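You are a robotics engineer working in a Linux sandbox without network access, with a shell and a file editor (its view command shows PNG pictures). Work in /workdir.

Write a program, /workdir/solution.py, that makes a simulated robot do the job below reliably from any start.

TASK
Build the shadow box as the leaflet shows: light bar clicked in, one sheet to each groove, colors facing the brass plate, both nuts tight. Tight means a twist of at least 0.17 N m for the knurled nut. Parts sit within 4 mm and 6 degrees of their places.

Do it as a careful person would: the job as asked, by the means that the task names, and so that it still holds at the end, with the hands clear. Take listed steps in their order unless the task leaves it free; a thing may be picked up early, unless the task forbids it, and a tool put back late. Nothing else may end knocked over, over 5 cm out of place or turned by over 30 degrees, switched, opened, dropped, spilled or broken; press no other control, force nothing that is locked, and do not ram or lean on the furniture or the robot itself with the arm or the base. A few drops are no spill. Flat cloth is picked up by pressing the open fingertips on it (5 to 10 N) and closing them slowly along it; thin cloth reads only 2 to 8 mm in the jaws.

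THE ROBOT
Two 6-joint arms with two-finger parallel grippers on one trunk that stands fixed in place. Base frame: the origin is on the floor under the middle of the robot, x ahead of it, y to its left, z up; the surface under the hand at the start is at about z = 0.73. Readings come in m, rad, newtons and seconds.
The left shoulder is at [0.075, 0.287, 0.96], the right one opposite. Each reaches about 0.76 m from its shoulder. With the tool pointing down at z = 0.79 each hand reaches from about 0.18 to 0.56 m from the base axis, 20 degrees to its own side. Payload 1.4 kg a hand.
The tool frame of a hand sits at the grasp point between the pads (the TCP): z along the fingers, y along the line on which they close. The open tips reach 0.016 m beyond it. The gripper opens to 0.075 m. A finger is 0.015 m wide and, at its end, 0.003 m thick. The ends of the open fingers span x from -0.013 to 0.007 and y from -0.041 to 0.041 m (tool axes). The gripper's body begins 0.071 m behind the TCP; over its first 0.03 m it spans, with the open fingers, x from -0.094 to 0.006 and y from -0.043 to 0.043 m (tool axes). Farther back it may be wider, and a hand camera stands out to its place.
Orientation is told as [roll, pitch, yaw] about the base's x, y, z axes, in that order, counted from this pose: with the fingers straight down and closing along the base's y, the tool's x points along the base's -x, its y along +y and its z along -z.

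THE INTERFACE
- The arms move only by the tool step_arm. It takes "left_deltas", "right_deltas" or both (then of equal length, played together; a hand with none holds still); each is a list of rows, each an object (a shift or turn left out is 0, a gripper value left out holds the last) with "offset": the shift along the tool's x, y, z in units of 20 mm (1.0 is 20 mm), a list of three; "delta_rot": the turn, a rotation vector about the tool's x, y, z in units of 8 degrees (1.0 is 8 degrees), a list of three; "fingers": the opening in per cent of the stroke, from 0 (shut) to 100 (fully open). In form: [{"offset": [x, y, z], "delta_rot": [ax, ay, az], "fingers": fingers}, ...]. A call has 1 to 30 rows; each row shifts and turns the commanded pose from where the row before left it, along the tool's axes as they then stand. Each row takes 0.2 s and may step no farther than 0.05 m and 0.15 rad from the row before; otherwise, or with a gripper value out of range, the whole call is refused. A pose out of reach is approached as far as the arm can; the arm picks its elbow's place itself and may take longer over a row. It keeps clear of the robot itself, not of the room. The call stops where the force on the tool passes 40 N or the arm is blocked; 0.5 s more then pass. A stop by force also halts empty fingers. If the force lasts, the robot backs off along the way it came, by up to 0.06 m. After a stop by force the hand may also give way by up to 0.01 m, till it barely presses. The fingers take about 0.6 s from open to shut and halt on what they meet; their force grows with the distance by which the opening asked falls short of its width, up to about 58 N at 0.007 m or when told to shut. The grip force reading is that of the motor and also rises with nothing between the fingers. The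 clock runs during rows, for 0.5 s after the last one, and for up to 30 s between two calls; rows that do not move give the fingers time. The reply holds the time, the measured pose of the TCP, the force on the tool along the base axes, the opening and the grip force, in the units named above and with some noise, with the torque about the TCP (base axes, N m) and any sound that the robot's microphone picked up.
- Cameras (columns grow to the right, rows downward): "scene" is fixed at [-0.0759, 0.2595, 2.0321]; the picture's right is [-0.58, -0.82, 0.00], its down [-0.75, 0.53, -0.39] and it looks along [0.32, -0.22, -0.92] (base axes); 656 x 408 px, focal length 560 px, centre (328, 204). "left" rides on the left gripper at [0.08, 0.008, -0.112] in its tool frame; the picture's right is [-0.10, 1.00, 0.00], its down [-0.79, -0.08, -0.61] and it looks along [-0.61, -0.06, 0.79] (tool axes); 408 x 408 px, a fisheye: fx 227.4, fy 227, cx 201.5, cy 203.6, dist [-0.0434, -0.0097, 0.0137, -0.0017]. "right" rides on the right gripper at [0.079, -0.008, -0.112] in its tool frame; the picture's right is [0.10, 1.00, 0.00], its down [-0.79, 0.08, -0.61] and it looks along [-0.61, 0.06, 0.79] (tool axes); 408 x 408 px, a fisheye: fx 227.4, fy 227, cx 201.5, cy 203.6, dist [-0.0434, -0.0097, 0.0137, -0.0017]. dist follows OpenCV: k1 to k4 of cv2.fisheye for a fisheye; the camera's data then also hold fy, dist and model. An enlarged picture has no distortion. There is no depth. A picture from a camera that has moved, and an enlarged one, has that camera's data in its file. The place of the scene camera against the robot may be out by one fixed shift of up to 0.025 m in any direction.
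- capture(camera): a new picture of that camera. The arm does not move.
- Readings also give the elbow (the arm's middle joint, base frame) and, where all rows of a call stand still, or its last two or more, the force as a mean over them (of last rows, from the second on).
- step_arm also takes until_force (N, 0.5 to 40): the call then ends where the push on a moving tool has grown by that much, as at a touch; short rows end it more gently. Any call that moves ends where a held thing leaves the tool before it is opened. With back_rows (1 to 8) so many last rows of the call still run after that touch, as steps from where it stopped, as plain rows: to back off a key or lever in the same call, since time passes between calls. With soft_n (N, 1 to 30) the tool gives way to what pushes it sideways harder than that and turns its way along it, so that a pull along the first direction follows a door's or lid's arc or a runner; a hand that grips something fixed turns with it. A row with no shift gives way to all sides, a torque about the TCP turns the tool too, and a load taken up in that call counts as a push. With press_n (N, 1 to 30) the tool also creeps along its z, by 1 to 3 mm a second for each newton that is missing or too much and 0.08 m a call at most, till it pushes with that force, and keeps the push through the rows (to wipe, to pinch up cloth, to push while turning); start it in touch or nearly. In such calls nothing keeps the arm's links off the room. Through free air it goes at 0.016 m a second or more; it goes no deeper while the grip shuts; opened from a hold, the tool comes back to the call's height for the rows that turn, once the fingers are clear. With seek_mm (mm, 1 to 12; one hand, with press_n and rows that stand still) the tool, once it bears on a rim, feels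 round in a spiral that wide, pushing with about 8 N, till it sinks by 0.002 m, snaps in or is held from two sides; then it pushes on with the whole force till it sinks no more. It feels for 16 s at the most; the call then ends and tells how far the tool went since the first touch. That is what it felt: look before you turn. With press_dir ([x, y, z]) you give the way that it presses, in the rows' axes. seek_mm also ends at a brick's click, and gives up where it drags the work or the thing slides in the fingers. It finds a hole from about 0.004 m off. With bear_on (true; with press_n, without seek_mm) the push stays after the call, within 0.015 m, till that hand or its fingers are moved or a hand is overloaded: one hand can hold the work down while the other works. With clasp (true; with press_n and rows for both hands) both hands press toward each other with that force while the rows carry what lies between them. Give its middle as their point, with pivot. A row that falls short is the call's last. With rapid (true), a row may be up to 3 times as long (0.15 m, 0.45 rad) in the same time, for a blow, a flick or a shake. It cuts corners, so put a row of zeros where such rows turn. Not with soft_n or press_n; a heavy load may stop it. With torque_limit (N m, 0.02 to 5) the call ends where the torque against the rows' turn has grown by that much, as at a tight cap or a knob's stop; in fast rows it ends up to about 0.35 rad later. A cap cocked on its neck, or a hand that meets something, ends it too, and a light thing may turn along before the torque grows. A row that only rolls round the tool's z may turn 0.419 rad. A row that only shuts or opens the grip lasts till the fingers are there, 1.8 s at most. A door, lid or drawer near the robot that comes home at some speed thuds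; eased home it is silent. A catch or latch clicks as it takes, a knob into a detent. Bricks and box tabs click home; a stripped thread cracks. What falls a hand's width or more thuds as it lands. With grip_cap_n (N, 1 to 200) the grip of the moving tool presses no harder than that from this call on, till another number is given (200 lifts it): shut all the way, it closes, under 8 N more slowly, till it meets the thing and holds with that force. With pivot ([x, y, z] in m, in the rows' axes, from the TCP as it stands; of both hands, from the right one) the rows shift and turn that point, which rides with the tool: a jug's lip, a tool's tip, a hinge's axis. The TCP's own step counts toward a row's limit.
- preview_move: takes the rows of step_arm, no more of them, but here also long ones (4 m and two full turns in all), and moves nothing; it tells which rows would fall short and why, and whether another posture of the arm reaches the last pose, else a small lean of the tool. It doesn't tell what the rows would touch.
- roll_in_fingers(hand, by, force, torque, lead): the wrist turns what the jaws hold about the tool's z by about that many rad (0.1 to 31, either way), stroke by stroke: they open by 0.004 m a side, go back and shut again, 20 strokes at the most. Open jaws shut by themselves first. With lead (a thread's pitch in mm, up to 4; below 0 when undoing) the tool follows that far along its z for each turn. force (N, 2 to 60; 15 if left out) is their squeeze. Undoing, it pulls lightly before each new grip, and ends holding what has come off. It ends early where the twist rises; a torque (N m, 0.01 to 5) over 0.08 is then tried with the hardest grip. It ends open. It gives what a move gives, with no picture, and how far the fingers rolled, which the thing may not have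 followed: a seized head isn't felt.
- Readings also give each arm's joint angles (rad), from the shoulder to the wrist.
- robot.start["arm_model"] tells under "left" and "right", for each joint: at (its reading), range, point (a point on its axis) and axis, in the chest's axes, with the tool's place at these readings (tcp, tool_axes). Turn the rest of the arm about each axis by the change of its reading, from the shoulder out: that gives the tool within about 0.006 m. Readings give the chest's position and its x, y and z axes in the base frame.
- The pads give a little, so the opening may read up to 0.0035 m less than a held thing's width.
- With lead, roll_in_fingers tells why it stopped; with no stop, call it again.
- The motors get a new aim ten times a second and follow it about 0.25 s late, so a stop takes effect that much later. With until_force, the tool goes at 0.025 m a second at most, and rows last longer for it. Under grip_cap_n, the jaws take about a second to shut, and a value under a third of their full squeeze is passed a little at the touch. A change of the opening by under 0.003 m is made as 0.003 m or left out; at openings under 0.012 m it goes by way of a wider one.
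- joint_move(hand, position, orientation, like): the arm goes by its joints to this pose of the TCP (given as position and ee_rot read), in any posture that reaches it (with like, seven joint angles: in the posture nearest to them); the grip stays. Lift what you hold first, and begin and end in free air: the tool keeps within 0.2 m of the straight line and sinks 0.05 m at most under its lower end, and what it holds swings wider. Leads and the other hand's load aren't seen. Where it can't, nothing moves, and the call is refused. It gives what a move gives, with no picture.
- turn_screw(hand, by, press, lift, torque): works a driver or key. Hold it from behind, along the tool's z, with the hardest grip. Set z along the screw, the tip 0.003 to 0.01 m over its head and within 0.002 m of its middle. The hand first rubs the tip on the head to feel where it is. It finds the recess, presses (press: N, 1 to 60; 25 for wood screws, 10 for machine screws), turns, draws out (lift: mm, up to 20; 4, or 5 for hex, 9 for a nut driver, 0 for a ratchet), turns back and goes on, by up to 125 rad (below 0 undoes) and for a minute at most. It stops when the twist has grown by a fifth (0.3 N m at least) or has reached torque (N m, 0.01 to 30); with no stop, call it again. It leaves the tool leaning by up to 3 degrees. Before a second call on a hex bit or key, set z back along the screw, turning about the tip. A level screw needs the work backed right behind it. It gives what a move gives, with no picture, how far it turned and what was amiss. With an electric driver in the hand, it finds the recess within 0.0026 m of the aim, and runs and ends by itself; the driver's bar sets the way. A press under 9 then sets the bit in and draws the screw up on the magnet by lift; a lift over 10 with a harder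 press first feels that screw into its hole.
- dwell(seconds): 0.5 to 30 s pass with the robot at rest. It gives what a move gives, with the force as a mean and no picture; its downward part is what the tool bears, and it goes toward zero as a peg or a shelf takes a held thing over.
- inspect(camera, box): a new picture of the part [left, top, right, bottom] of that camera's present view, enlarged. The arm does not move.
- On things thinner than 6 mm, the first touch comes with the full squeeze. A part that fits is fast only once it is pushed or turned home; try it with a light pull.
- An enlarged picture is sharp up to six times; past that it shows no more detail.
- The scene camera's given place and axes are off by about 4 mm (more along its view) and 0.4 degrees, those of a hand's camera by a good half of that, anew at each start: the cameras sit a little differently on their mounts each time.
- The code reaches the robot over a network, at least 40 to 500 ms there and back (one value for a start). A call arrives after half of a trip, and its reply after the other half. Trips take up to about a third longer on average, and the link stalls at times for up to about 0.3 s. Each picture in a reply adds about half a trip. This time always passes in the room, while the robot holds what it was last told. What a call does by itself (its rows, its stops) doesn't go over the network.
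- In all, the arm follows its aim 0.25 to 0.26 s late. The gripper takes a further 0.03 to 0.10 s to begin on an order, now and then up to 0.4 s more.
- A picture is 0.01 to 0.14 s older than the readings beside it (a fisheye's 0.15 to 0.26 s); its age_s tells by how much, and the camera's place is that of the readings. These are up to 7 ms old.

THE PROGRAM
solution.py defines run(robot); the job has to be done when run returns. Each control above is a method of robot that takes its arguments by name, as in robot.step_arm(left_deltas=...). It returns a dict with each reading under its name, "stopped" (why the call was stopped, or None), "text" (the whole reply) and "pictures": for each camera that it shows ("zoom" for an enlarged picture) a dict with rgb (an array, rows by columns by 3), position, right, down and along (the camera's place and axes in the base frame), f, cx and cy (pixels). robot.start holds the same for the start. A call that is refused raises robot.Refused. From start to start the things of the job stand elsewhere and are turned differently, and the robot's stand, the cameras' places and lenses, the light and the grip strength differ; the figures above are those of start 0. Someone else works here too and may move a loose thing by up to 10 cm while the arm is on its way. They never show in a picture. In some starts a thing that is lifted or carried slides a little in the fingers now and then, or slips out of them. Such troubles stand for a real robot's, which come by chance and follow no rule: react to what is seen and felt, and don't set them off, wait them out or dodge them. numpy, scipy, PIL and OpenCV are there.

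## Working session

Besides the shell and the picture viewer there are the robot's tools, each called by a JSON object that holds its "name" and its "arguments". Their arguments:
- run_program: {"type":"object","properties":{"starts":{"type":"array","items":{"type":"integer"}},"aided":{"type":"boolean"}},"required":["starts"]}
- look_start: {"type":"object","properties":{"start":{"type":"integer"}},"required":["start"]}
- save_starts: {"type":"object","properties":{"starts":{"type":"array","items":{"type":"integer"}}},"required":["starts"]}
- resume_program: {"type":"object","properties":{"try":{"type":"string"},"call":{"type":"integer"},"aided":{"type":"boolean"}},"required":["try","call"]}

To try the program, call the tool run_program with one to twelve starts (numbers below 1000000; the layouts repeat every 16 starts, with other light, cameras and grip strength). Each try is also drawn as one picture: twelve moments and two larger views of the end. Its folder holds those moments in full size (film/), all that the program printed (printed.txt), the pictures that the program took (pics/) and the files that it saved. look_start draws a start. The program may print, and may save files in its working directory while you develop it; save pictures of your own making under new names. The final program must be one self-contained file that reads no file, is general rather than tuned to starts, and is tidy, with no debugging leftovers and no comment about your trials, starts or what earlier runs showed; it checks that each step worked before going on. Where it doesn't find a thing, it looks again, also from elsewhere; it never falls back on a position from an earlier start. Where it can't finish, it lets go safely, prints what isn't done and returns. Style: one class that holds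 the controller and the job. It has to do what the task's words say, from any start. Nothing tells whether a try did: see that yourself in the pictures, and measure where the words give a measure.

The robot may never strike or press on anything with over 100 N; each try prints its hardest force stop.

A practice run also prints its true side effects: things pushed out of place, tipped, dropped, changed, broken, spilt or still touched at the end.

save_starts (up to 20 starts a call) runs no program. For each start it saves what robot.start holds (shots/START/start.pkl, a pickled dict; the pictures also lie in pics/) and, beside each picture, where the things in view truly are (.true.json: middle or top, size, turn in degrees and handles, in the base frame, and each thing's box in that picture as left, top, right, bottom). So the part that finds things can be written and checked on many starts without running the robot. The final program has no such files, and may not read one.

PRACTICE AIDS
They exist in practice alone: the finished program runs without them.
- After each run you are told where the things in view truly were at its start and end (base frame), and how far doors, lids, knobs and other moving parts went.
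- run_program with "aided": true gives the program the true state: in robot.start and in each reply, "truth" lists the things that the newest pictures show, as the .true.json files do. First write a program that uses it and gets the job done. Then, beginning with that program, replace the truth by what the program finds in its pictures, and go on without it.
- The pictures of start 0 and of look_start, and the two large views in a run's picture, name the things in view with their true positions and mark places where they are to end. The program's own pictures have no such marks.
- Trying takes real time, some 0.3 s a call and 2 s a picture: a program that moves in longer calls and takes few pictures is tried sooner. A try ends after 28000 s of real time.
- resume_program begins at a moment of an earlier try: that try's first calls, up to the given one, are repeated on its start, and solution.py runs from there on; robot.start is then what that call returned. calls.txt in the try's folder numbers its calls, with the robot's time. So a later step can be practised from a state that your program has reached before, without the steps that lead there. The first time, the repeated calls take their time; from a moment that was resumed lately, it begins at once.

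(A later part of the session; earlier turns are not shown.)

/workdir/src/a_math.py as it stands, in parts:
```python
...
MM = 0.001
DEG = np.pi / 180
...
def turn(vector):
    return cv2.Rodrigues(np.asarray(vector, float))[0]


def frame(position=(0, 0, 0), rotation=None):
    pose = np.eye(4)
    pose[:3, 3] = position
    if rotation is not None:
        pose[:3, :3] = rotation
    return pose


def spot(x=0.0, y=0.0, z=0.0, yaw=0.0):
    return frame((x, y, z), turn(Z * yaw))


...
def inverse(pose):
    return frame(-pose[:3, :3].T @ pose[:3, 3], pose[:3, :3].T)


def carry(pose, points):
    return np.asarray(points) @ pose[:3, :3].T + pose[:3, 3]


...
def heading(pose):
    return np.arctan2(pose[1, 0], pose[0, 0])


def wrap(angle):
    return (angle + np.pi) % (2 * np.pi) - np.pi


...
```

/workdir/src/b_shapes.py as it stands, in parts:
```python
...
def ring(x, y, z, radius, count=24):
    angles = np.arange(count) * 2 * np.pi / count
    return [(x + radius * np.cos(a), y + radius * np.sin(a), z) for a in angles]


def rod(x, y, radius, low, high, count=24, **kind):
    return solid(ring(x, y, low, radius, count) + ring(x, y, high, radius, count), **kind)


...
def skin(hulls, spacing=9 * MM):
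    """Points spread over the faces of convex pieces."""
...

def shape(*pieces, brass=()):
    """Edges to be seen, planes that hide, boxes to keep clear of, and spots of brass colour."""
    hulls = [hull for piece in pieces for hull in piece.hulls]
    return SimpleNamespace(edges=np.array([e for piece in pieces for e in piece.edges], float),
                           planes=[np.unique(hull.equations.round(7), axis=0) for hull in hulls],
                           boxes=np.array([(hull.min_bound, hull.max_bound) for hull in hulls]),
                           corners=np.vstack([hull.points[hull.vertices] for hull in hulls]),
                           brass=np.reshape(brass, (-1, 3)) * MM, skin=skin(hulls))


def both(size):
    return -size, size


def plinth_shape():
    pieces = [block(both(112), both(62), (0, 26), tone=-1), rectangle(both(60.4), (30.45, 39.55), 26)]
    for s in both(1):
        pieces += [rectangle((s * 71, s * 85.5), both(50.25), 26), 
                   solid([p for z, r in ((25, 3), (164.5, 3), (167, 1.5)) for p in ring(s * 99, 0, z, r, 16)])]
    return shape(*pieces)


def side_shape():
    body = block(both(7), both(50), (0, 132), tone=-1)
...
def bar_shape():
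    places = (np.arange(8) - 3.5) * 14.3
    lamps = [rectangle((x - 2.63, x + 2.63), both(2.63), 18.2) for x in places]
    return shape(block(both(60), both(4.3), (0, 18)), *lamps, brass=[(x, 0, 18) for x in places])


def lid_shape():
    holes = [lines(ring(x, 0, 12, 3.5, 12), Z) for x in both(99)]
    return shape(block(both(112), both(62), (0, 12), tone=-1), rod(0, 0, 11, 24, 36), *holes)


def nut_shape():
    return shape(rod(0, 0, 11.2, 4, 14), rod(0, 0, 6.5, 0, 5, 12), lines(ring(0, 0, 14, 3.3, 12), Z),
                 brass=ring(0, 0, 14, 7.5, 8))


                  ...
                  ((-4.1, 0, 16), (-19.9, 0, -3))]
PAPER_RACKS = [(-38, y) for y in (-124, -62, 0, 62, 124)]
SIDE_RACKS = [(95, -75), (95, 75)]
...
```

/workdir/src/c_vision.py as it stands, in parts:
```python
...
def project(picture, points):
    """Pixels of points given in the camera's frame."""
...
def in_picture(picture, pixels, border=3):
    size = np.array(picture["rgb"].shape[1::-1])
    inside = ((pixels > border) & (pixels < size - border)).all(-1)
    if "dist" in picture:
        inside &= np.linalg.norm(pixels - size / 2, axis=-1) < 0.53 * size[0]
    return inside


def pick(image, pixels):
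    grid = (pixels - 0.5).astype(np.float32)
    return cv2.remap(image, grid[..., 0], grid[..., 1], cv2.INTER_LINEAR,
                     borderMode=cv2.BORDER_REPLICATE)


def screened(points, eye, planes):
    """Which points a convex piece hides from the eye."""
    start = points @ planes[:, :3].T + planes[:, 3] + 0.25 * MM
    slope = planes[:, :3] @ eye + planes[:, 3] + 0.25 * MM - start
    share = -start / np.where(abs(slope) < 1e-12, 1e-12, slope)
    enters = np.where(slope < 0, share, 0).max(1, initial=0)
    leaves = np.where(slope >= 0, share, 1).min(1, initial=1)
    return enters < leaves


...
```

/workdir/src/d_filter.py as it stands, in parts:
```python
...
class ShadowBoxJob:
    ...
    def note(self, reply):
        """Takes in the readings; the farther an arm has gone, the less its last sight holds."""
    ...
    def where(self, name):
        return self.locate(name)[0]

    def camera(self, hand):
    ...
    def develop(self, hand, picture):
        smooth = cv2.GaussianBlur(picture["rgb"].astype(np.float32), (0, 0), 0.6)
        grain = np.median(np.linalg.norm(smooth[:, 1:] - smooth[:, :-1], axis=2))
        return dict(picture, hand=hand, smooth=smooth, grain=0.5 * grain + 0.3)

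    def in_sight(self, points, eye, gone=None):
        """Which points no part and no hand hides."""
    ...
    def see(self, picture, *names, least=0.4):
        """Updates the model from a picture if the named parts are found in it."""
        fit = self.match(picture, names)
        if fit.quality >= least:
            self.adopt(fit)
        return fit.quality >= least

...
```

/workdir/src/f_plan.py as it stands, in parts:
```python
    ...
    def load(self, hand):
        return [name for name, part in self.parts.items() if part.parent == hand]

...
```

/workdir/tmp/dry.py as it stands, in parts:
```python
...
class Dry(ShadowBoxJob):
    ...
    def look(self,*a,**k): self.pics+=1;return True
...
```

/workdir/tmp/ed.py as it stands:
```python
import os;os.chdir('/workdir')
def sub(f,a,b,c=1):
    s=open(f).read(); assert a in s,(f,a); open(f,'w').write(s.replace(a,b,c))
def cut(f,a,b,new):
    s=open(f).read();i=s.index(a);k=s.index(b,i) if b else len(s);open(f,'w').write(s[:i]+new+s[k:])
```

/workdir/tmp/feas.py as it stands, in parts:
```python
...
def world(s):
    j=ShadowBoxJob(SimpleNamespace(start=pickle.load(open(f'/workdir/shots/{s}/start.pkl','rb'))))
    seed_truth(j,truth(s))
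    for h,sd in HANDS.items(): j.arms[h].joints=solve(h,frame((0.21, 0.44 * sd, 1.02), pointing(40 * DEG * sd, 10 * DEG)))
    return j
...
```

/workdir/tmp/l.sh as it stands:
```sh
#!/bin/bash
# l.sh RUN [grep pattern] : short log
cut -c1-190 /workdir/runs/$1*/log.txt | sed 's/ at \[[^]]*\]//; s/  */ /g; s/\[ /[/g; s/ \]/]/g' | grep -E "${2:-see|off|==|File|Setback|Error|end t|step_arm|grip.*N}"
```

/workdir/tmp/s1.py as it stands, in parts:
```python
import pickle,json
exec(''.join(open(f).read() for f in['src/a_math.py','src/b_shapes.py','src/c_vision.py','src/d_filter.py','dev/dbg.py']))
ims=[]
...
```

View /workdir/tmp/m.png

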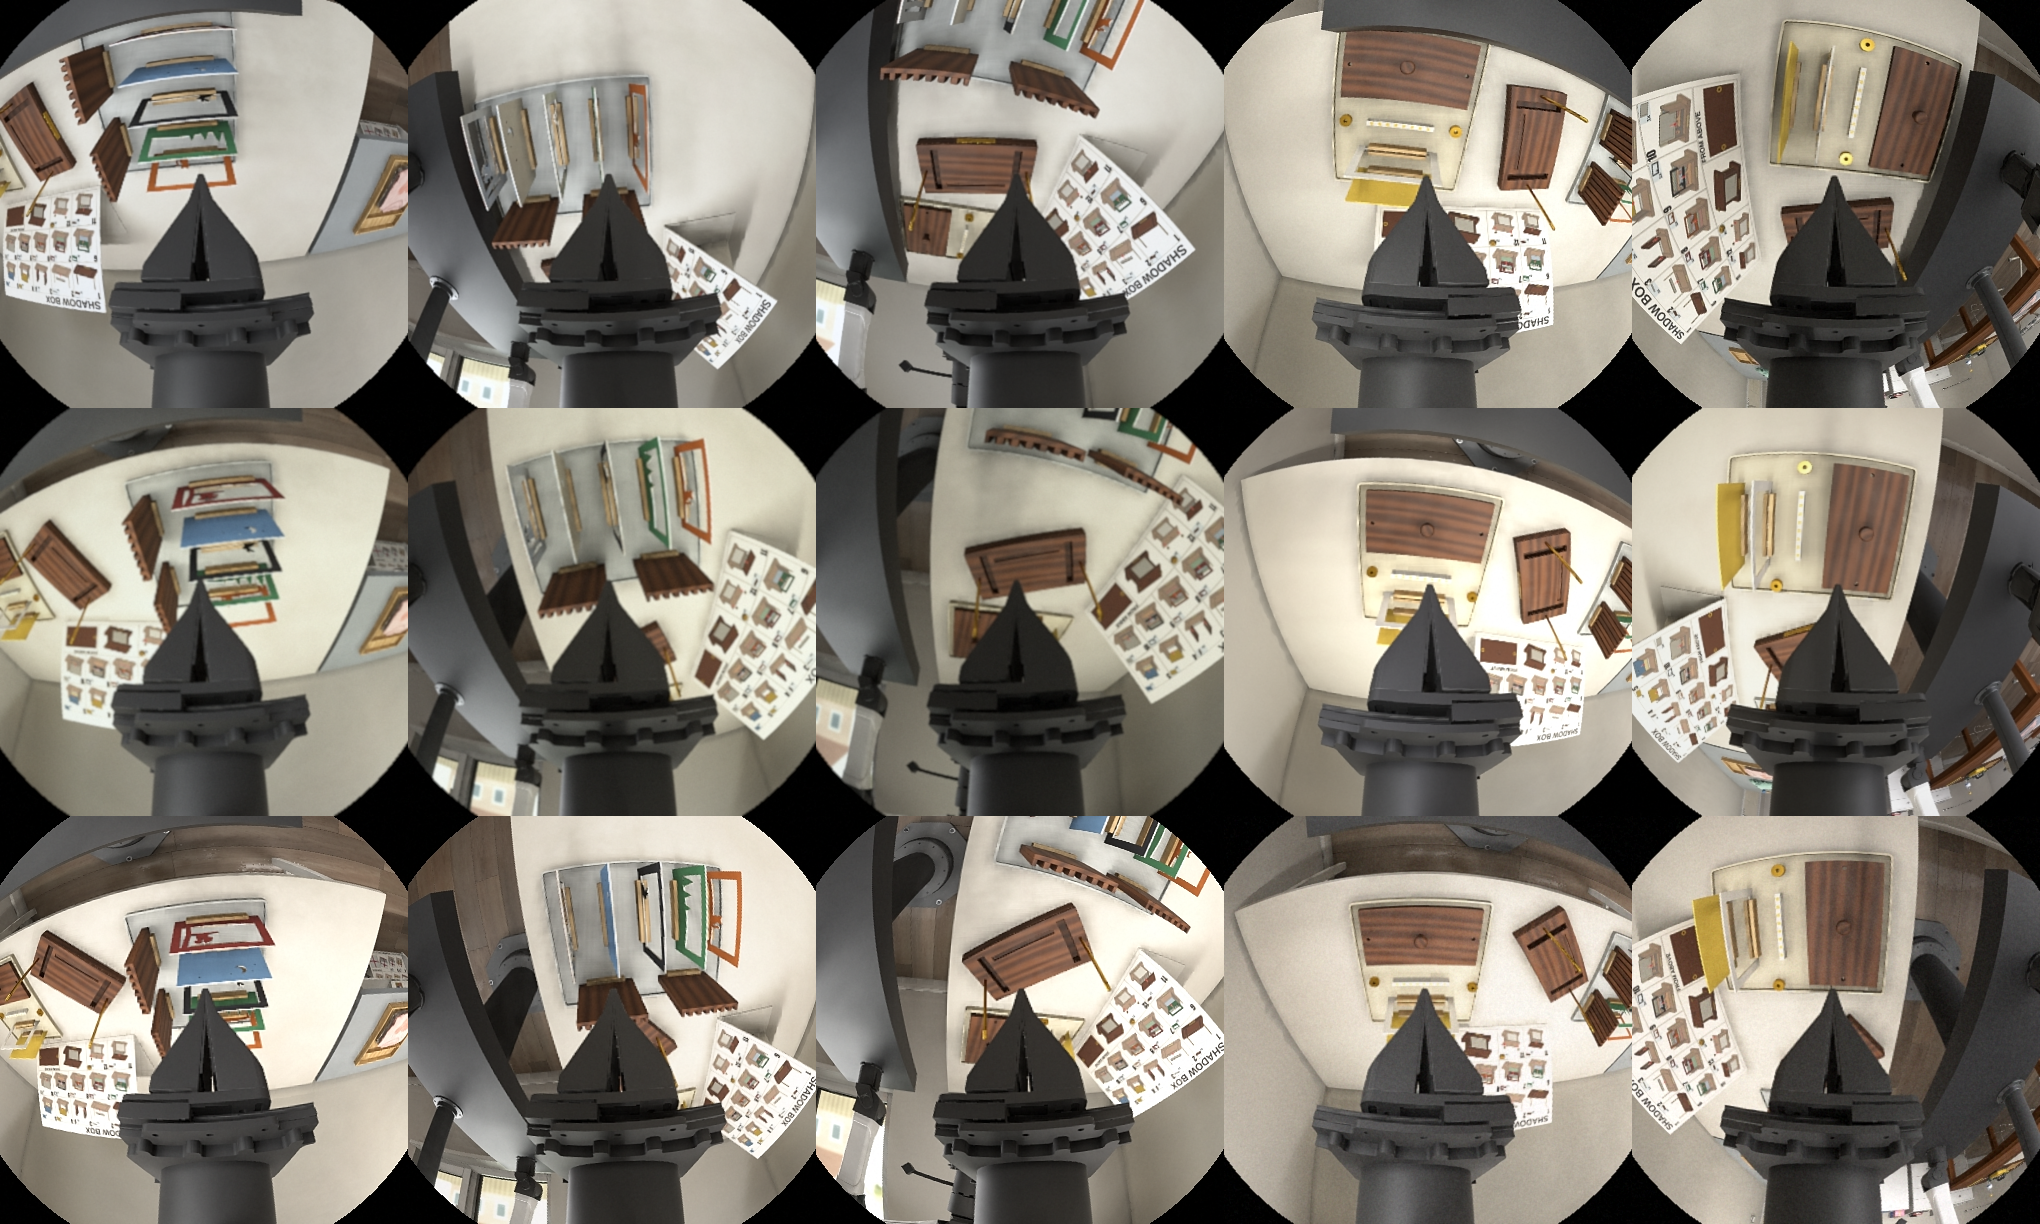

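```bash
cd /workdir; for s in 0 1 2 3 4 5 6 7; do ls -l --time-style=full-iso runs/011_start$s/{log.txt,log.pkl,solution.py,film.png} runs/011_start$s/pics/000_left.png | awk '{printf "%s ", substr($7,1,8)}'; tail -1 runs/011_start$s/calls.txt | cut -c1-60; done; nproc; free -g | head -2; tail -3 runs/021_start14/calls.txt | cut -c1-200; ls -l --time-style=full-iso runs/021_start14 runs/020_start14 | cut -c30-; cat runs/021_start14/printed.txt | head
```

```text
00:00:00 21:09:28 21:09:01 00:00:00 21:08:41 41 48.8 s inspect
00:00:00 21:09:32 21:09:02 00:00:00 21:08:39 41 57.8 s inspect
00:00:00 21:09:18 21:08:45 00:00:00 21:08:21 41 63.1 s inspect
00:00:00 21:09:11 21:08:40 00:00:00 21:08:19 41 55.4 s inspect
00:00:00 21:09:33 21:09:03 00:00:00 21:08:40 41 56.3 s inspect
00:00:00 21:09:25 21:08:59 00:00:00 21:08:39 41 48.3 s inspect
00:00:00 21:09:12 21:08:42 00:00:00 21:08:21 41 53.3 s inspect
00:00:00 21:09:11 21:08:42 00:00:00 21:08:20 41 52.8 s inspect
2
               total        used        free      shared  buff/cache   available
Mem:               3           0           3           0           0           3
371 748.4 s step_arm
372 753.2 s step_arm
373 753.4 s inspect


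3193 1970-01-01 00:00:00.000000000 +0000 calls.txt
2313 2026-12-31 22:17:03.832945413 +0000 ck_150.pkl
4096 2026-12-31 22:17:55.636107032 +0000 film
3471 1970-01-01 00:00:00.000000000 +0000 film.png
9849 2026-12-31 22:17:36.508106225 +0000 log.pkl
5475 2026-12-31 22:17:36.513276338 +0000 log.txt
9055 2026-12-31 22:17:36.513276338 +0000 moves.pkl
4096 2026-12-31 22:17:12.771167186 +0000 pics
  51 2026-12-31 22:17:36.500106225 +0000 printed.txt
2105 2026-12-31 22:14:25.004098148 +0000 solution.py



7559 1970-01-01 00:00:00.000000000 +0000 calls.txt
2367 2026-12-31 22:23:51.385790967 +0000 ck_176.pkl
2365 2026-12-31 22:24:38.728225169 +0000 ck_202.pkl
2370 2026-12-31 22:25:26.716676773 +0000 ck_228.pkl
2377 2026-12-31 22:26:25.435025742 +0000 ck_255.pkl
2378 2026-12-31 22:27:17.843354907 +0000 ck_281.pkl
2386 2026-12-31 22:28:09.775959522 +0000 ck_307.pkl
2392 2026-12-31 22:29:01.702503703 +0000 ck_333.pkl
2390 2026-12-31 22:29:42.749509302 +0000 ck_361.pkl
2569 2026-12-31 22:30:02.049183166 +0000 ck_373.pkl
4096 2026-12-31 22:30:26.584138706 +0000 film
2308 1970-01-01 00:00:00.000000000 +0000 film.png
3211 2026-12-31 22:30:02.080137672 +0000 log.pkl
5725 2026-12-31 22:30:02.084137672 +0000 log.txt
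9215 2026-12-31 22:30:02.084137672 +0000 moves.pkl
4096 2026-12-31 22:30:01.942837480 +0000 pics
   0 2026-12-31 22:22:07.716050537 +0000 printed.txt
4724 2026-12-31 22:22:07.408625257 +0000 solution.py
```

```bash
cd /workdir; df -h . | tail -1; du -sh runs; mv src/i_steps.py src/j_steps.py; mv src/h_seat.py src/i_seat.py; mv src/g_hold.py src/h_hold.py
python3 - <<'E'
import sys;sys.path.insert(0,'tmp')
from feas import *
# colours of things in the survey pictures (rough: arms uncalibrated, so fit first)
for s in range(8):
    L=pickle.load(open(f'runs/011_start{s}/log.pkl','rb'))
    if s==0: print([(l['cam'],l['tag'],l['pic']['rgb'].shape) for l in L]); print(L[0].keys())
    j=world(s);out=[]
    def col(p,name,pts):
        P=carry(j.where(name),np.array(pts)*MM);cam=j.camera(p['hand'])[0];px=project(p,carry(inverse(cam),P))
        ok=in_picture(p,px)&j.in_sight(P,cam[:3,3],name)
        return '%s %s'%(name[:6],np.median(pick(p['smooth'],px[None])[0][ok],0).astype(int).tolist() if ok.any() else None)
    l=L[8];j.note(l['r']);p=j.develop('right',l['pic']);j.see(p,'wood tray','lid',least=0)
    for n in ('light bar','first nut'): j.see(p,n,least=0)
    out+=[col(p,'lid',[(x,y,12) for x in(-80,-40,40,80) for y in range(-50,51,10)]),col(p,'light bar',[(x,0,18) for x in range(-50,51,3)]),col(p,'first nut',ring(0,0,14,7.5,8)),col(p,'wood tray',[(-80,y,5) for y in(0,50,100)])]
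    l=L[0];j.note(l['r']);p=j.develop('left',l['pic']);j.see(p,'paper tray','near side','far side',least=0)
    for n in 'squirrel moon rabbit fir cat'.split():
        j.see(p,n,least=0);out.append(col(p,n,[(x,-1.2,z) for x in(-71,71) for z in range(30,105,10)]+[(x,-1.2,107) for x in range(-70,71,10)]))
    print(*out)
E
```

```text
/dev/vda        252G  2.2G   80G   3% /
680M	runs
[('left', 'survey', (408, 408, 3)), ('left', 'survey', (408, 408, 3)), ('left', 'survey', (408, 408, 3)), ('left', 'survey', (408, 408, 3)), ('left', 'survey', (408, 408, 3)), ('left', 'survey', (408, 408, 3)), ('right', 'survey', (408, 408, 3)), ('right', 'survey', (408, 408, 3)), ('right', 'survey', (408, 408, 3)), ('right', 'survey', (408, 408, 3)), ('right', 'survey', (408, 408, 3)), ('right', 'survey', (408, 408, 3)), ('right', 'leaflet', (408, 408, 3)), ('left', 'fingers', (408, 408, 3)), ('right', 'fingers', (408, 408, 3))]
dict_keys(['cam', 'pic', 'tag', 'r', 'state'])
lid [99, 72, 58] light  [231, 224, 194] first  [233, 222, 136] wood t [208, 197, 171] squirr [161, 153, 150] moon [87, 107, 132] rabbit [42, 43, 43] fir [67, 107, 77] cat [156, 91, 52]
lid [120, 90, 74] light  [238, 231, 200] first  [221, 179, 74] wood t [223, 213, 182] squirr [102, 50, 44] moon [91, 116, 139] rabbit [44, 44, 40] fir [79, 113, 81] cat [183, 122, 81]
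lid [95, 74, 62] light  [195, 193, 172] first  [188, 167, 77] wood t [162, 159, 138] squirr [113, 74, 71] moon [113, 139, 170] rabbit [45, 45, 46] fir [77, 122, 88] cat [171, 97, 55]
lid [101, 77, 66] light  [214, 211, 189] first  [167, 135, 55] wood t [187, 182, 160] squirr [116, 61, 55] moon [107, 145, 177] rabbit [42, 45, 46] fir [76, 127, 92] cat [177, 127, 86]
lid [106, 79, 65] light  [246, 236, 205] first  [182, 142, 53] wood t [231, 220, 190] squirr [122, 55, 49] moon [107, 138, 168] rabbit [49, 48, 48] fir [84, 134, 91] cat [189, 108, 57]
lid [133, 92, 74] light  [253, 246, 210] first  [250, 223, 110] wood t [232, 209, 176] squirr [111, 64, 55] moon [109, 137, 157] rabbit [44, 43, 41] fir [69, 107, 73] cat [179, 104, 59]
lid [112, 84, 69] light  [229, 215, 188] first  [216, 172, 67] wood t [211, 199, 172] squirr [115, 57, 54] moon [103, 133, 166] rabbit [46, 44, 46] fir [80, 120, 90] cat [170, 103, 57]
lid [109, 81, 66] light  [227, 216, 183] first  [169, 133, 55] wood t [185, 175, 149] squirr [129, 73, 67] moon [110, 148, 178] rabbit [45, 49, 50] fir [71, 119, 87] cat [159, 101, 64]
```

```bash
cd /workdir; python3 - <<'E'
exec(open('tmp/ed.py').read())
f='src/b_shapes.py'
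cut(f,'def shape(*pieces','def both','''def shape(*pieces, colour=None, spots=()):
    """Edges to be seen, planes that hide, boxes to keep clear of, and spots of one colour."""
    hulls = [hull for piece in pieces for hull in piece.hulls]
    return SimpleNamespace(edges=np.array([e for piece in pieces for e in piece.edges], float),
                           planes=[np.unique(hull.equations.round(7), axis=0) for hull in hulls],
                           boxes=np.array([(hull.min_bound, hull.max_bound) for hull in hulls]),
                           corners=np.vstack([hull.points[hull.vertices] for hull in hulls]),
                           colour=colour, spots=np.reshape(spots, (-1, 3)) * MM, skin=skin(hulls))


''')
sub(f,'''    return shape(*pieces)


def side''','''    return shape(*pieces, colour=WALNUT, spots=list(product(range(-100, 101, 40), (-50, 0, 50), [26])))


def side''')
sub(f,'*lamps, brass=[(x, 0, 18) for x in places])','*lamps, colour=WHITE,\n                 spots=[(x + 7, 0, 18) for x in places[:-1]])')
sub(f,'rod(0, 0, 11, 24, 36), *holes)','rod(0, 0, 11, 24, 36), *holes,\n                 colour=WALNUT, spots=list(product(range(-100, 101, 40), (-50, 0, 50), [12])))')
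sub(f,'brass=ring(0, 0, 14, 7.5, 8))','colour=BRASS, spots=ring(0, 0, 14, 7.5, 8))')
sub(f,'PAPER_RACKS = [','WALNUT, BRASS, WHITE = (108, 79, 65), (200, 170, 75), (228, 220, 190)\nPAPER_RACKS = [')
sub('src/c_vision.py','def screened(','''def tint(colours):
    """Colours as points that lie the closer together the more alike they look."""
    red, green, blue = np.moveaxis(np.asarray(colours, np.float32), -1, 0)
    total = red + green + blue + 30
    return np.stack([(red - green) / total, (green - blue) / total, 0.08 * np.log(total)], axis=-1)


def likeness(colours, wanted):
    return np.exp(-((tint(colours) - tint(wanted)) ** 2).sum(-1) / (2 * 0.05 ** 2))


def edge_fields(view, slack):
    """For eight courses, how clearly an edge of that course passes within so many pixels."""
    slopes = np.stack([cv2.Sobel(view, -1, 0, 1), cv2.Sobel(view, -1, 1, 0)], axis=-1) / 4
    brightness = view.mean(2) + 30
    fields = []
    for angle in np.arange(8) * np.pi / 8:
        across = slopes @ np.float32([-np.sin(angle), np.cos(angle)])
        along = slopes @ np.float32([np.cos(angle), np.sin(angle)])
        contrast = (np.linalg.norm(across, axis=2) - 2 * np.linalg.norm(along, axis=2)) / brightness
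        contrast = cv2.GaussianBlur(contrast, (0, 0), 1).clip(0)
        field = cv2.dilate(contrast / (contrast + 0.08), np.ones((slack, slack)))
        fields.append(cv2.GaussianBlur(field, (0, 0), slack / 3))
    return [field - 0.5 * cv2.blur(field, (25, 25)) for field in fields]


def screened(''')
E
cat > src/g_find.py <<'E'

    # ------------------------------------------------------------ finding

    def likely_poses(self, picture, form, rest, reach, slack):
        """Poses of a shape that suit a picture, best first: a resting pose, turned and shifted."""
        step, back = 1.5 * MM, inverse(self.camera(picture["hand"])[0])
        edges = form.edges[(form.edges[:, 6:12].reshape(-1, 2, 3) @ rest[2, :3]).max(1) > 0.99]
        ends = edges[:, :6].reshape(-1, 2, 3) @ rest[:3, :3].T
        courses = ends[:, 1] - ends[:, 0]
        run = np.r_[0, np.cumsum(np.linalg.norm(courses, axis=1))]
        which, share = np.divmod(np.interp((np.arange(120) + 0.5) / 120 * run[-1], run, range(len(run))), 1)
        courses = courses[which.astype(int)]
        marks = ends[which.astype(int), 0] + share[:, None] * courses
        spots = form.spots @ rest[:3, :3].T
        span, rim = int(reach / step), int(np.linalg.norm(marks[:, :2], axis=1).max() / step) + 2
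        grid = (np.moveaxis(np.indices([2 * (span + rim) + 1] * 2), 0, -1) - span - rim) * step

        @lru_cache(maxsize=None)
        def layers(height):
            points = np.dstack([grid, np.full(grid.shape[:2], height * MM)]) + rest[:3, 3]
            pixels = project(picture, carry(back, points))
            view, shown = pick(picture["smooth"], pixels), in_picture(picture, pixels, 8)
            colour = [likeness(view, form.colour)] if form.colour else []
            return [layer * shown for layer in edge_fields(view, slack) + colour]

        def total(points, numbers, yaw):
            cells = np.round(points @ turn(Z * yaw)[:2].T / step).astype(int) + rim
            return sum(layers(round(z / MM))[k][i:i + 2 * span:2, j:j + 2 * span:2]
                       for (i, j), z, k in zip(cells, points[:, 2], numbers)) / max(len(points), 1)

        yaws = np.arange(0, 360, 4) * DEG
        ways = np.round((np.arctan2(courses[:, 1], courses[:, 0]) + yaws[:, None]) / np.pi * 8).astype(int)
        scores = np.array([total(marks, way % 8, yaw) + 0.4 * total(spots, [8] * len(spots), yaw)
                           for yaw, way in zip(yaws, ways)])
        while True:
            k, i, j = np.unravel_index(scores.argmax(), scores.shape)
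            yield frame(rest[:3, 3] + np.array([2 * i - span, 2 * j - span, 0]) * step,
                        turn(Z * yaws[k]) @ rest[:3, :3]), scores.max()
            alike = abs(wrap(yaws - yaws[k])) * rim * step < 0.03
            scores[alike, max(i - 5, 0):i + 6, max(j - 5, 0):j + 6] = -1
E
cat > tmp/s2.py <<'E'
import sys;sys.path.insert(0,'tmp')
from feas import *
from itertools import islice
slack=int(sys.argv[1])
for name,hand,idx,c in [('plinth','left',(4,5),(.38,-.03)),('plinth','right',(10,11),(.38,-.03)),('paper tray','left',(0,2,3),(.4,.27)),('wood tray','right',(6,8,9),(.4,-.33)),('lid','right',(8,9),(.33,-.33))]:
  for i in idx:
    out=[]
    for s in range(8):
        L=pickle.load(open(f'runs/011_start{s}/log.pkl','rb'));j=world(s);l=L[i];j.note(l['r']);p=j.develop(hand,l['pic'])
        T=j.where(name);t=time.time()
        c_=list(islice(j.likely_poses(p,j.parts[name].form,spot(*c,T[2,3]),.2,slack),6))
        err=[(np.linalg.norm((q-T)[:2,3])/MM,wrap(heading(q)-heading(T))/DEG,sc) for q,sc in c_]
        ok=[k for k,e in enumerate(err) if e[0]<50 and (abs(e[1])<10 or name=='lid' and abs(e[1])>170)]
        bad=[e[2] for e in err if not(e[0]<50 and (abs(e[1])<10 or abs(e[1])>170))]
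        out.append('%d:%2dmm %.2f/%.2f'%(ok[0],err[ok[0]][0],err[ok[0]][2],bad[0] if bad else 0) if ok else '--       %.2f  '%err[0][2])
    print(name[:6],i,*out,'%.1fs'%(time.time()-t),sep=' | ')
E
python3 tmp/s2.py 3
```

```text
plinth | 4 | 0:23mm 0.74/0.57 | 0:25mm 0.75/0.00 | 0:23mm 0.58/0.00 | 0: 9mm 0.82/0.00 | 1:31mm 0.78/0.00 | 0: 7mm 0.60/0.52 | 0:25mm 0.69/0.00 | 1: 5mm 0.60/0.46 | 0.4s
plinth | 5 | 0:23mm 0.74/0.56 | 0:25mm 0.74/0.00 | 0:20mm 0.58/0.00 | 0:11mm 0.81/0.00 | 1:31mm 0.80/0.00 | 0: 6mm 0.62/0.47 | 0:29mm 0.69/0.00 | 0: 5mm 0.60/0.46 | 0.4s
plinth | 10 | 0:35mm 0.72/0.53 | 0:23mm 0.77/0.00 | 0: 9mm 0.79/0.00 | 0:17mm 0.82/0.00 | 1:33mm 0.68/0.56 | 0:21mm 0.82/0.00 | 1:24mm 0.70/0.00 | 0:21mm 0.83/0.58 | 0.4s
plinth | 11 | 0:33mm 0.71/0.53 | 0:22mm 0.76/0.00 | 0: 7mm 0.76/0.00 | 0:17mm 0.79/0.00 | 1:35mm 0.69/0.56 | 0:21mm 0.82/0.00 | 0:26mm 0.71/0.54 | 0:21mm 0.84/0.59 | 0.4s
paper  | 0 | 0:22mm 0.32/0.28 | 0:21mm 0.30/0.26 | 0:13mm 0.30/0.25 | 0: 5mm 0.27/0.25 | 0:25mm 0.27/0.26 | 0:19mm 0.31/0.27 | 0:15mm 0.26/0.26 | 2:17mm 0.25/0.26 | 0.7s
paper  | 2 | 1:20mm 0.31/0.31 | 0:17mm 0.31/0.26 | 0:15mm 0.31/0.24 | 0: 3mm 0.32/0.28 | 0:19mm 0.28/0.24 | 0:13mm 0.30/0.25 | 0:11mm 0.32/0.28 | 0:16mm 0.29/0.24 | 0.8s
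paper  | 3 | 1:19mm 0.30/0.32 | 0:16mm 0.30/0.25 | 0:15mm 0.32/0.26 | 0: 3mm 0.33/0.28 | 0:28mm 0.31/0.25 | 0: 3mm 0.31/0.25 | 0:13mm 0.33/0.26 | 0:13mm 0.29/0.25 | 0.8s
wood t | 6 | 0:36mm 0.44/0.30 | 2:39mm 0.29/0.31 | 0: 7mm 0.33/0.26 | 0:47mm 0.32/0.29 | --       0.27   | 0:28mm 0.31/0.27 | 1:34mm 0.31/0.29 | 2:18mm 0.26/0.29 | 0.6s
wood t | 8 | 0:27mm 0.43/0.33 | 0: 9mm 0.38/0.30 | 0:12mm 0.39/0.32 | 0:39mm 0.36/0.29 | 1:38mm 0.30/0.31 | 0:22mm 0.35/0.31 | 0:18mm 0.39/0.33 | 1:17mm 0.28/0.28 | 0.6s
wood t | 9 | 0:27mm 0.46/0.36 | 0: 8mm 0.40/0.32 | 0:12mm 0.43/0.33 | 0:12mm 0.40/0.00 | 1:32mm 0.33/0.34 | 0:22mm 0.48/0.42 | 0:15mm 0.42/0.36 | 1:19mm 0.39/0.39 | 0.6s
lid | 8 | 0:25mm 0.87/0.00 | 0: 8mm 0.81/0.00 | 0: 6mm 0.74/0.55 | 0: 9mm 0.77/0.00 | 0:18mm 0.84/0.00 | 0:17mm 0.78/0.58 | 0:13mm 0.80/0.00 | 0:13mm 0.72/0.58 | 0.5s
lid | 9 | 0:25mm 0.89/0.00 | 0: 7mm 0.80/0.00 | 0: 6mm 0.73/0.54 | 0: 9mm 0.78/0.00 | 0:21mm 0.83/0.00 | 0:17mm 0.81/0.00 | 0:13mm 0.81/0.00 | 0:16mm 0.78/0.59 | 0.5s
```

```bash
cd /workdir; cat runs/*/log.txt | grep -E '^   #' | sed -E 's/#[0-9]+//; s/[0-9]+\.?[0-9]*/N/g' | sort | uniq -c | sort -rn | cut -c1-520 | head -20; python3 - <<'E'
import pickle
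for s in range(8):
    L=pickle.load(open(f'/workdir/runs/011_start{s}/log.pkl','rb'));print(L[0]['r']['left_finger_gap'],L[0]['r']['right_finger_gap'],end=' | ')
print(L[0]['r'].keys())
E
grep -h "grip.*0.0 ->" runs/02[01]*/log.txt | tr '\n' ';'; tmp/l.sh 018 see | head -12
```

```text
      7     roll_in_fingers: fingers rolled: N | strokes: N
      2     step_arm: heard: snap
      1     step_arm: stopped in row N (right hand): the held thing left the tool; the commanded pose is now the measured one
      1     step_arm: left hand out of reach, approached as far as the arm can: row N (row N: the arm would meet the robot's body; short by N m and N rad)
0.0 0.0 | 0.0 0.0 | 0.0 0.0 | 0.0 0.0 | 0.0 0.0 | 0.0 0.0 | 0.0 0.0 | 0.0 0.0 | dict_keys(['stopped', 't', 'left_position', 'left_ee_rot', 'left_force', 'left_mean force', 'left_torque', 'left_finger_gap', 'left_grip_force', 'left_joint angles', 'left_elbow', 'right_position', 'right_ee_rot', 'right_force', 'right_mean force', 'right_torque', 'right_finger_gap', 'right_grip_force', 'right_joint angles', 'right_elbow', "left joints allow a turn about the tool's z of", 'chest position', 'chest axes', 'truth'])
 grip left 0.0 -> 13.4 (54 N); grip right 0.0 -> 13.4 (54 N); grip right 0.0 -> 1.3 (54 N); grip right 0.0 -> 1.3 (54 N); grip left 0.0 -> 1.3 (54 N); grip left 0.0 -> 1.3 (54 N); grip left 0.0 -> 1.3 (54 N); grip left 0.0 -> 1.3 (54 N); grip left 0.0 -> 1.3 (54 N); grip right 0.0 -> 1.3 (55 N); grip right 0.0 -> 22.7 (54 N); grip right 0.0 -> 21.4 (54 N); see[0] left q0.94 n91 s2.5 left [0. -0. 0.] [-0. -0. 0.]
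 see[1] right q0.96 n89 s1.4 right [0. 0. 0.] [0. -0. 0.]
 see[2] left q0.66 n641 s1.9 paper tray [20.2 -0.5 -3.8] [0.23 -3.2 -0.55]; plinth [1.9 20.9 12.6] [3.16 0.57 -0.8]; near side [19.4 -1. 1.2] [0.19 -3.37 -0.69]; far side [21.2 -1.5
 see[3] left q0.75 n632 s2.1 paper tray [0. 0.2 0.1] [0.22 0.04 0.01]
 see[4] right q0.81 n449 s1.4 wood tray [-10. 3.8 -1.7] [0.6 1.24 2.01]; plinth [6. -10.7 4.6] [-1.28 0.49 1.75]; lid [-7.3 4. -2.6] [0.6 1.24 2.03]
 see[5] right q0.91 n316 s1.4 wood tray [-0.3 -0.1 0.2] [0.06 -0.02 0.03]
 see[6] right q0.86 n257 s1.3 plinth [0.7 -4.9 2.2] [-0.46 -0.1 -0.07]
 see[7] right q0.88 n367 s0.8 plinth [0.4 0.2 -0.3] [-0.04 -0.05 -0.02]
 see[8] right q0.91 n261 s1.8 plinth [0.1 -0.7 0.3] [-0.14 0.59 -0.2]
 see[9] right q0.89 n244 s0.6 plinth [1.5 0.4 -0.2] [-0. 0.06 -0.07]
 see[10] right q0.91 n349 s0.9 plinth [-0.5 0.4 -0.2] [-0.02 0.05 -0.08]
 see[11] right q0.90 n265 s0.6 plinth [-0.4 -0.3 0.3] [-0.01 0.07 -0.15]
```

```bash
cd /workdir; grep -B3 -A6 "out of reach" runs/*/log.txt | cut -c1-330; tmp/l.sh 021 'see|rel' | sed -n '1,16p'; tmp/l.sh 02[2-4] see 2>/dev/null | head -5; cat runs/0{19,20,21,22,24}*/log.txt | grep -o 'q[01]\.[0-9]*' | sort | uniq -c | awk '{printf "%s:%s ",$2,$1}'
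```

```text
runs/021_start14/log.txt- move#317 right rows 15 at [ 0.44 -0.29  0.97] lag [ 0.7 -0.1 -1.2 -0.1  0.1  0. ] F [-1.1  0.2 -1.3]
runs/021_start14/log.txt- move#318 right rows 22 at [ 0.24 -0.01  1.  ] lag [-1.1 -1.5 -2.3 -0.4  0.1 -0.1] F [0.6 2.  0.4]
runs/021_start14/log.txt- grip left 75.0 -> 74.9 (0 N)
runs/021_start14/log.txt:   #320 step_arm: left hand out of reach, approached as far as the arm can: row 28 (row 28: the arm would meet the robot's body; short by 0.004 m and 0.0 rad)
runs/021_start14/log.txt- move#320 left rows 28 at [0.17 0.15 0.99] lag [-0.1  0.7  4.3  0.3  0.1  0.1] F [1.4 1.  0.3]
runs/021_start14/log.txt- see[50] right q0.72 n473 s1.8 front pane [ 0.4 -0.3 -0. ] [-0.14 -0.02  0.07]; plinth [1.5 1.8 0.6] [ 0.08  0.04 -0.15] 0.78/129 0.74/32 0.64/178 0.76/134
runs/021_start14/log.txt-      rel [  1.6  -3.1 126.5] [-0.27 -0.46  0.13]
runs/021_start14/log.txt- see[51] left q0.82 n553 s2.0 front pane [-0.8 -1.4 -3. ] [-0.18  0.09  0.07]; plinth [-1.1 -1.9 -1.7] [-0.19  0.17  0.08] 0.83/239 0.66/30 0.80/101 0.85/183
runs/021_start14/log.txt-      rel [  1.4  -3.1 125.2] [-0.26 -0.54  0.12]
runs/021_start14/log.txt- move#323 right rows 4 at [ 0.24 -0.01  0.99] lag [-1.   0.1 -0.1 -0.   0.2 -0.1] F [0.4 2.5 0.3]
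 see[0] right q0.82 n188 s0.9 back board [2.1 -0.9 -0.3] [-1.35 0.03 -0.01] 
 see[1] right q0.92 n183 s0.5 back board [0.2 -0.1 -0.] [-0.04 -0.03 -0.04] 
 see[2] right q0.83 n726 s1.5 back board [-0.6 -0.3 0.3] [-0.13 0.05 0.02]; plinth [-1.3 0. 0.3] [0.16 0.06 0.26] 0.81/143 0.91/149 0.85/269 0.75/165
 rel [0.2 -2.1 130.8] [-0.03 0.39 -0.12]
 see[3] left q0.89 n980 s2.4 back board [2.5 0.1 -0.] [-0.02 -0.28 -0.14]; plinth [3.2 0.1 0.9] [-0.07 -0.19 -0.17] 0.97/242 0.50/65 0.85/127 0.91/546
 rel [-0.1 -2.3 129.8] [0.02 0.3 -0.09]
 see[4] right q0.83 n741 s2.1 back board [0.2 0. -0.1] [0.02 -0.09 -0.01]; plinth [1.3 0.9 -0.3] [-0.03 -0.05 -0.06] 0.74/143 0.92/152 0.87/275 0.75/171
 rel [-0.5 -1. 122.6] [-0.13 -0.14 -0.14]
 see[5] left q0.87 n1012 s4.1 back board [-0.6 -0.7 0.1] [0.01 0.15 0.06]; plinth [-0.8 -0.7 -0.2] [0. 0.01 0.04] 0.92/241 0.52/70 0.83/155 0.91/546
 rel [-0.3 -1. 122.9] [-0.12 -0. -0.13]
 see[6] right q0.86 n727 s1.3 back board [0.2 -0. 0.] [-0. -0.12 -0.04]; plinth [-1.2 -0.2 0.1] [-0.05 0. 0.15] 0.88/72 0.90/205 0.88/278 0.78/172
 rel [0.4 -0.1 1.6] [0.22 -0.14 0.02]
 see[7] left q0.78 n1151 s1.8 back board [0.3 -0.2 0.2] [0.02 -0.04 -0.11]; plinth [0.2 -0.2 0.2] [0.01 -0.01 -0.13] 0.81/48 0.59/303 0.82/277 0.87/523
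 rel [0.5 -0.1 1.6] [0.24 -0.17 0.04]
 see[8] left q0.83 n189 s0.7 moon [-0.6 -0.5 0.] [-1.26 -0.01 0.45] 
 see[9] left q0.83 n184 s0.5 moon [-0.1 0.4 0.] [0.03 -0.03 0.11] 
 see[0] right q0.74 n454 s1.0 first nut [0. -0. -0.1] [0.07 0.03 -0.04]; plinth [-0.4 0.1 0.1] [0.02 0.09 0.07] 0.73/73 0.72/150 0.00/0 0.54/11 0.76/220
 see[1] right q0.73 n459 s1.5 first nut [0. -0. -0.] [-0.02 -0.02 -0.05]; plinth [0.6 0.2 -0.4] [0.01 -0.02 -0.05] 0.75/73 0.72/154 0.00/0 0.55/13 0.75/219
 see[2] left q0.76 n293 s1.6 first nut [0.5 -1.1 -0.7] [-0.16 -0.14 0.12]; plinth [-0.9 0.4 -0.3] [-0.1 0.02 0.11] 0.67/24 0.43/24 0.00/0 0.60/4 0.81/241
 see[0] right q0.72 n414 s1.1 first nut [-0.1 -0.4 0.8] [0.05 -0.11 -0.02]; plinth [-0.3 0.2 0.5] [-0.09 0.08 -0.02] 0.80/51 0.79/183 0.00/0 0.26/3 0.63/177
 see[1] right q0.70 n414 s0.7 first nut [0.1 0.3 0.4] [-0.04 -0.02 0.05]; plinth [-0. -0.3 0.4] [0.03 0.04 0.05] 0.80/51 0.78/182 0.00/0 0.20/3 0.61/178
q0.62:1 q0.63:2 q0.66:3 q0.67:1 q0.68:4 q0.69:2 q0.70:3 q0.71:14 q0.72:8 q0.73:15 q0.74:8 q0.75:3 q0.76:4 q0.77:3 q0.78:4 q0.79:2 q0.80:5 q0.81:4 q0.82:8 q0.83:10 q0.84:3 q0.85:2 q0.86:5 q0.87:2 q0.88:6 q0.89:2 q0.90:1 q0.91:1 q0.92:1 
```

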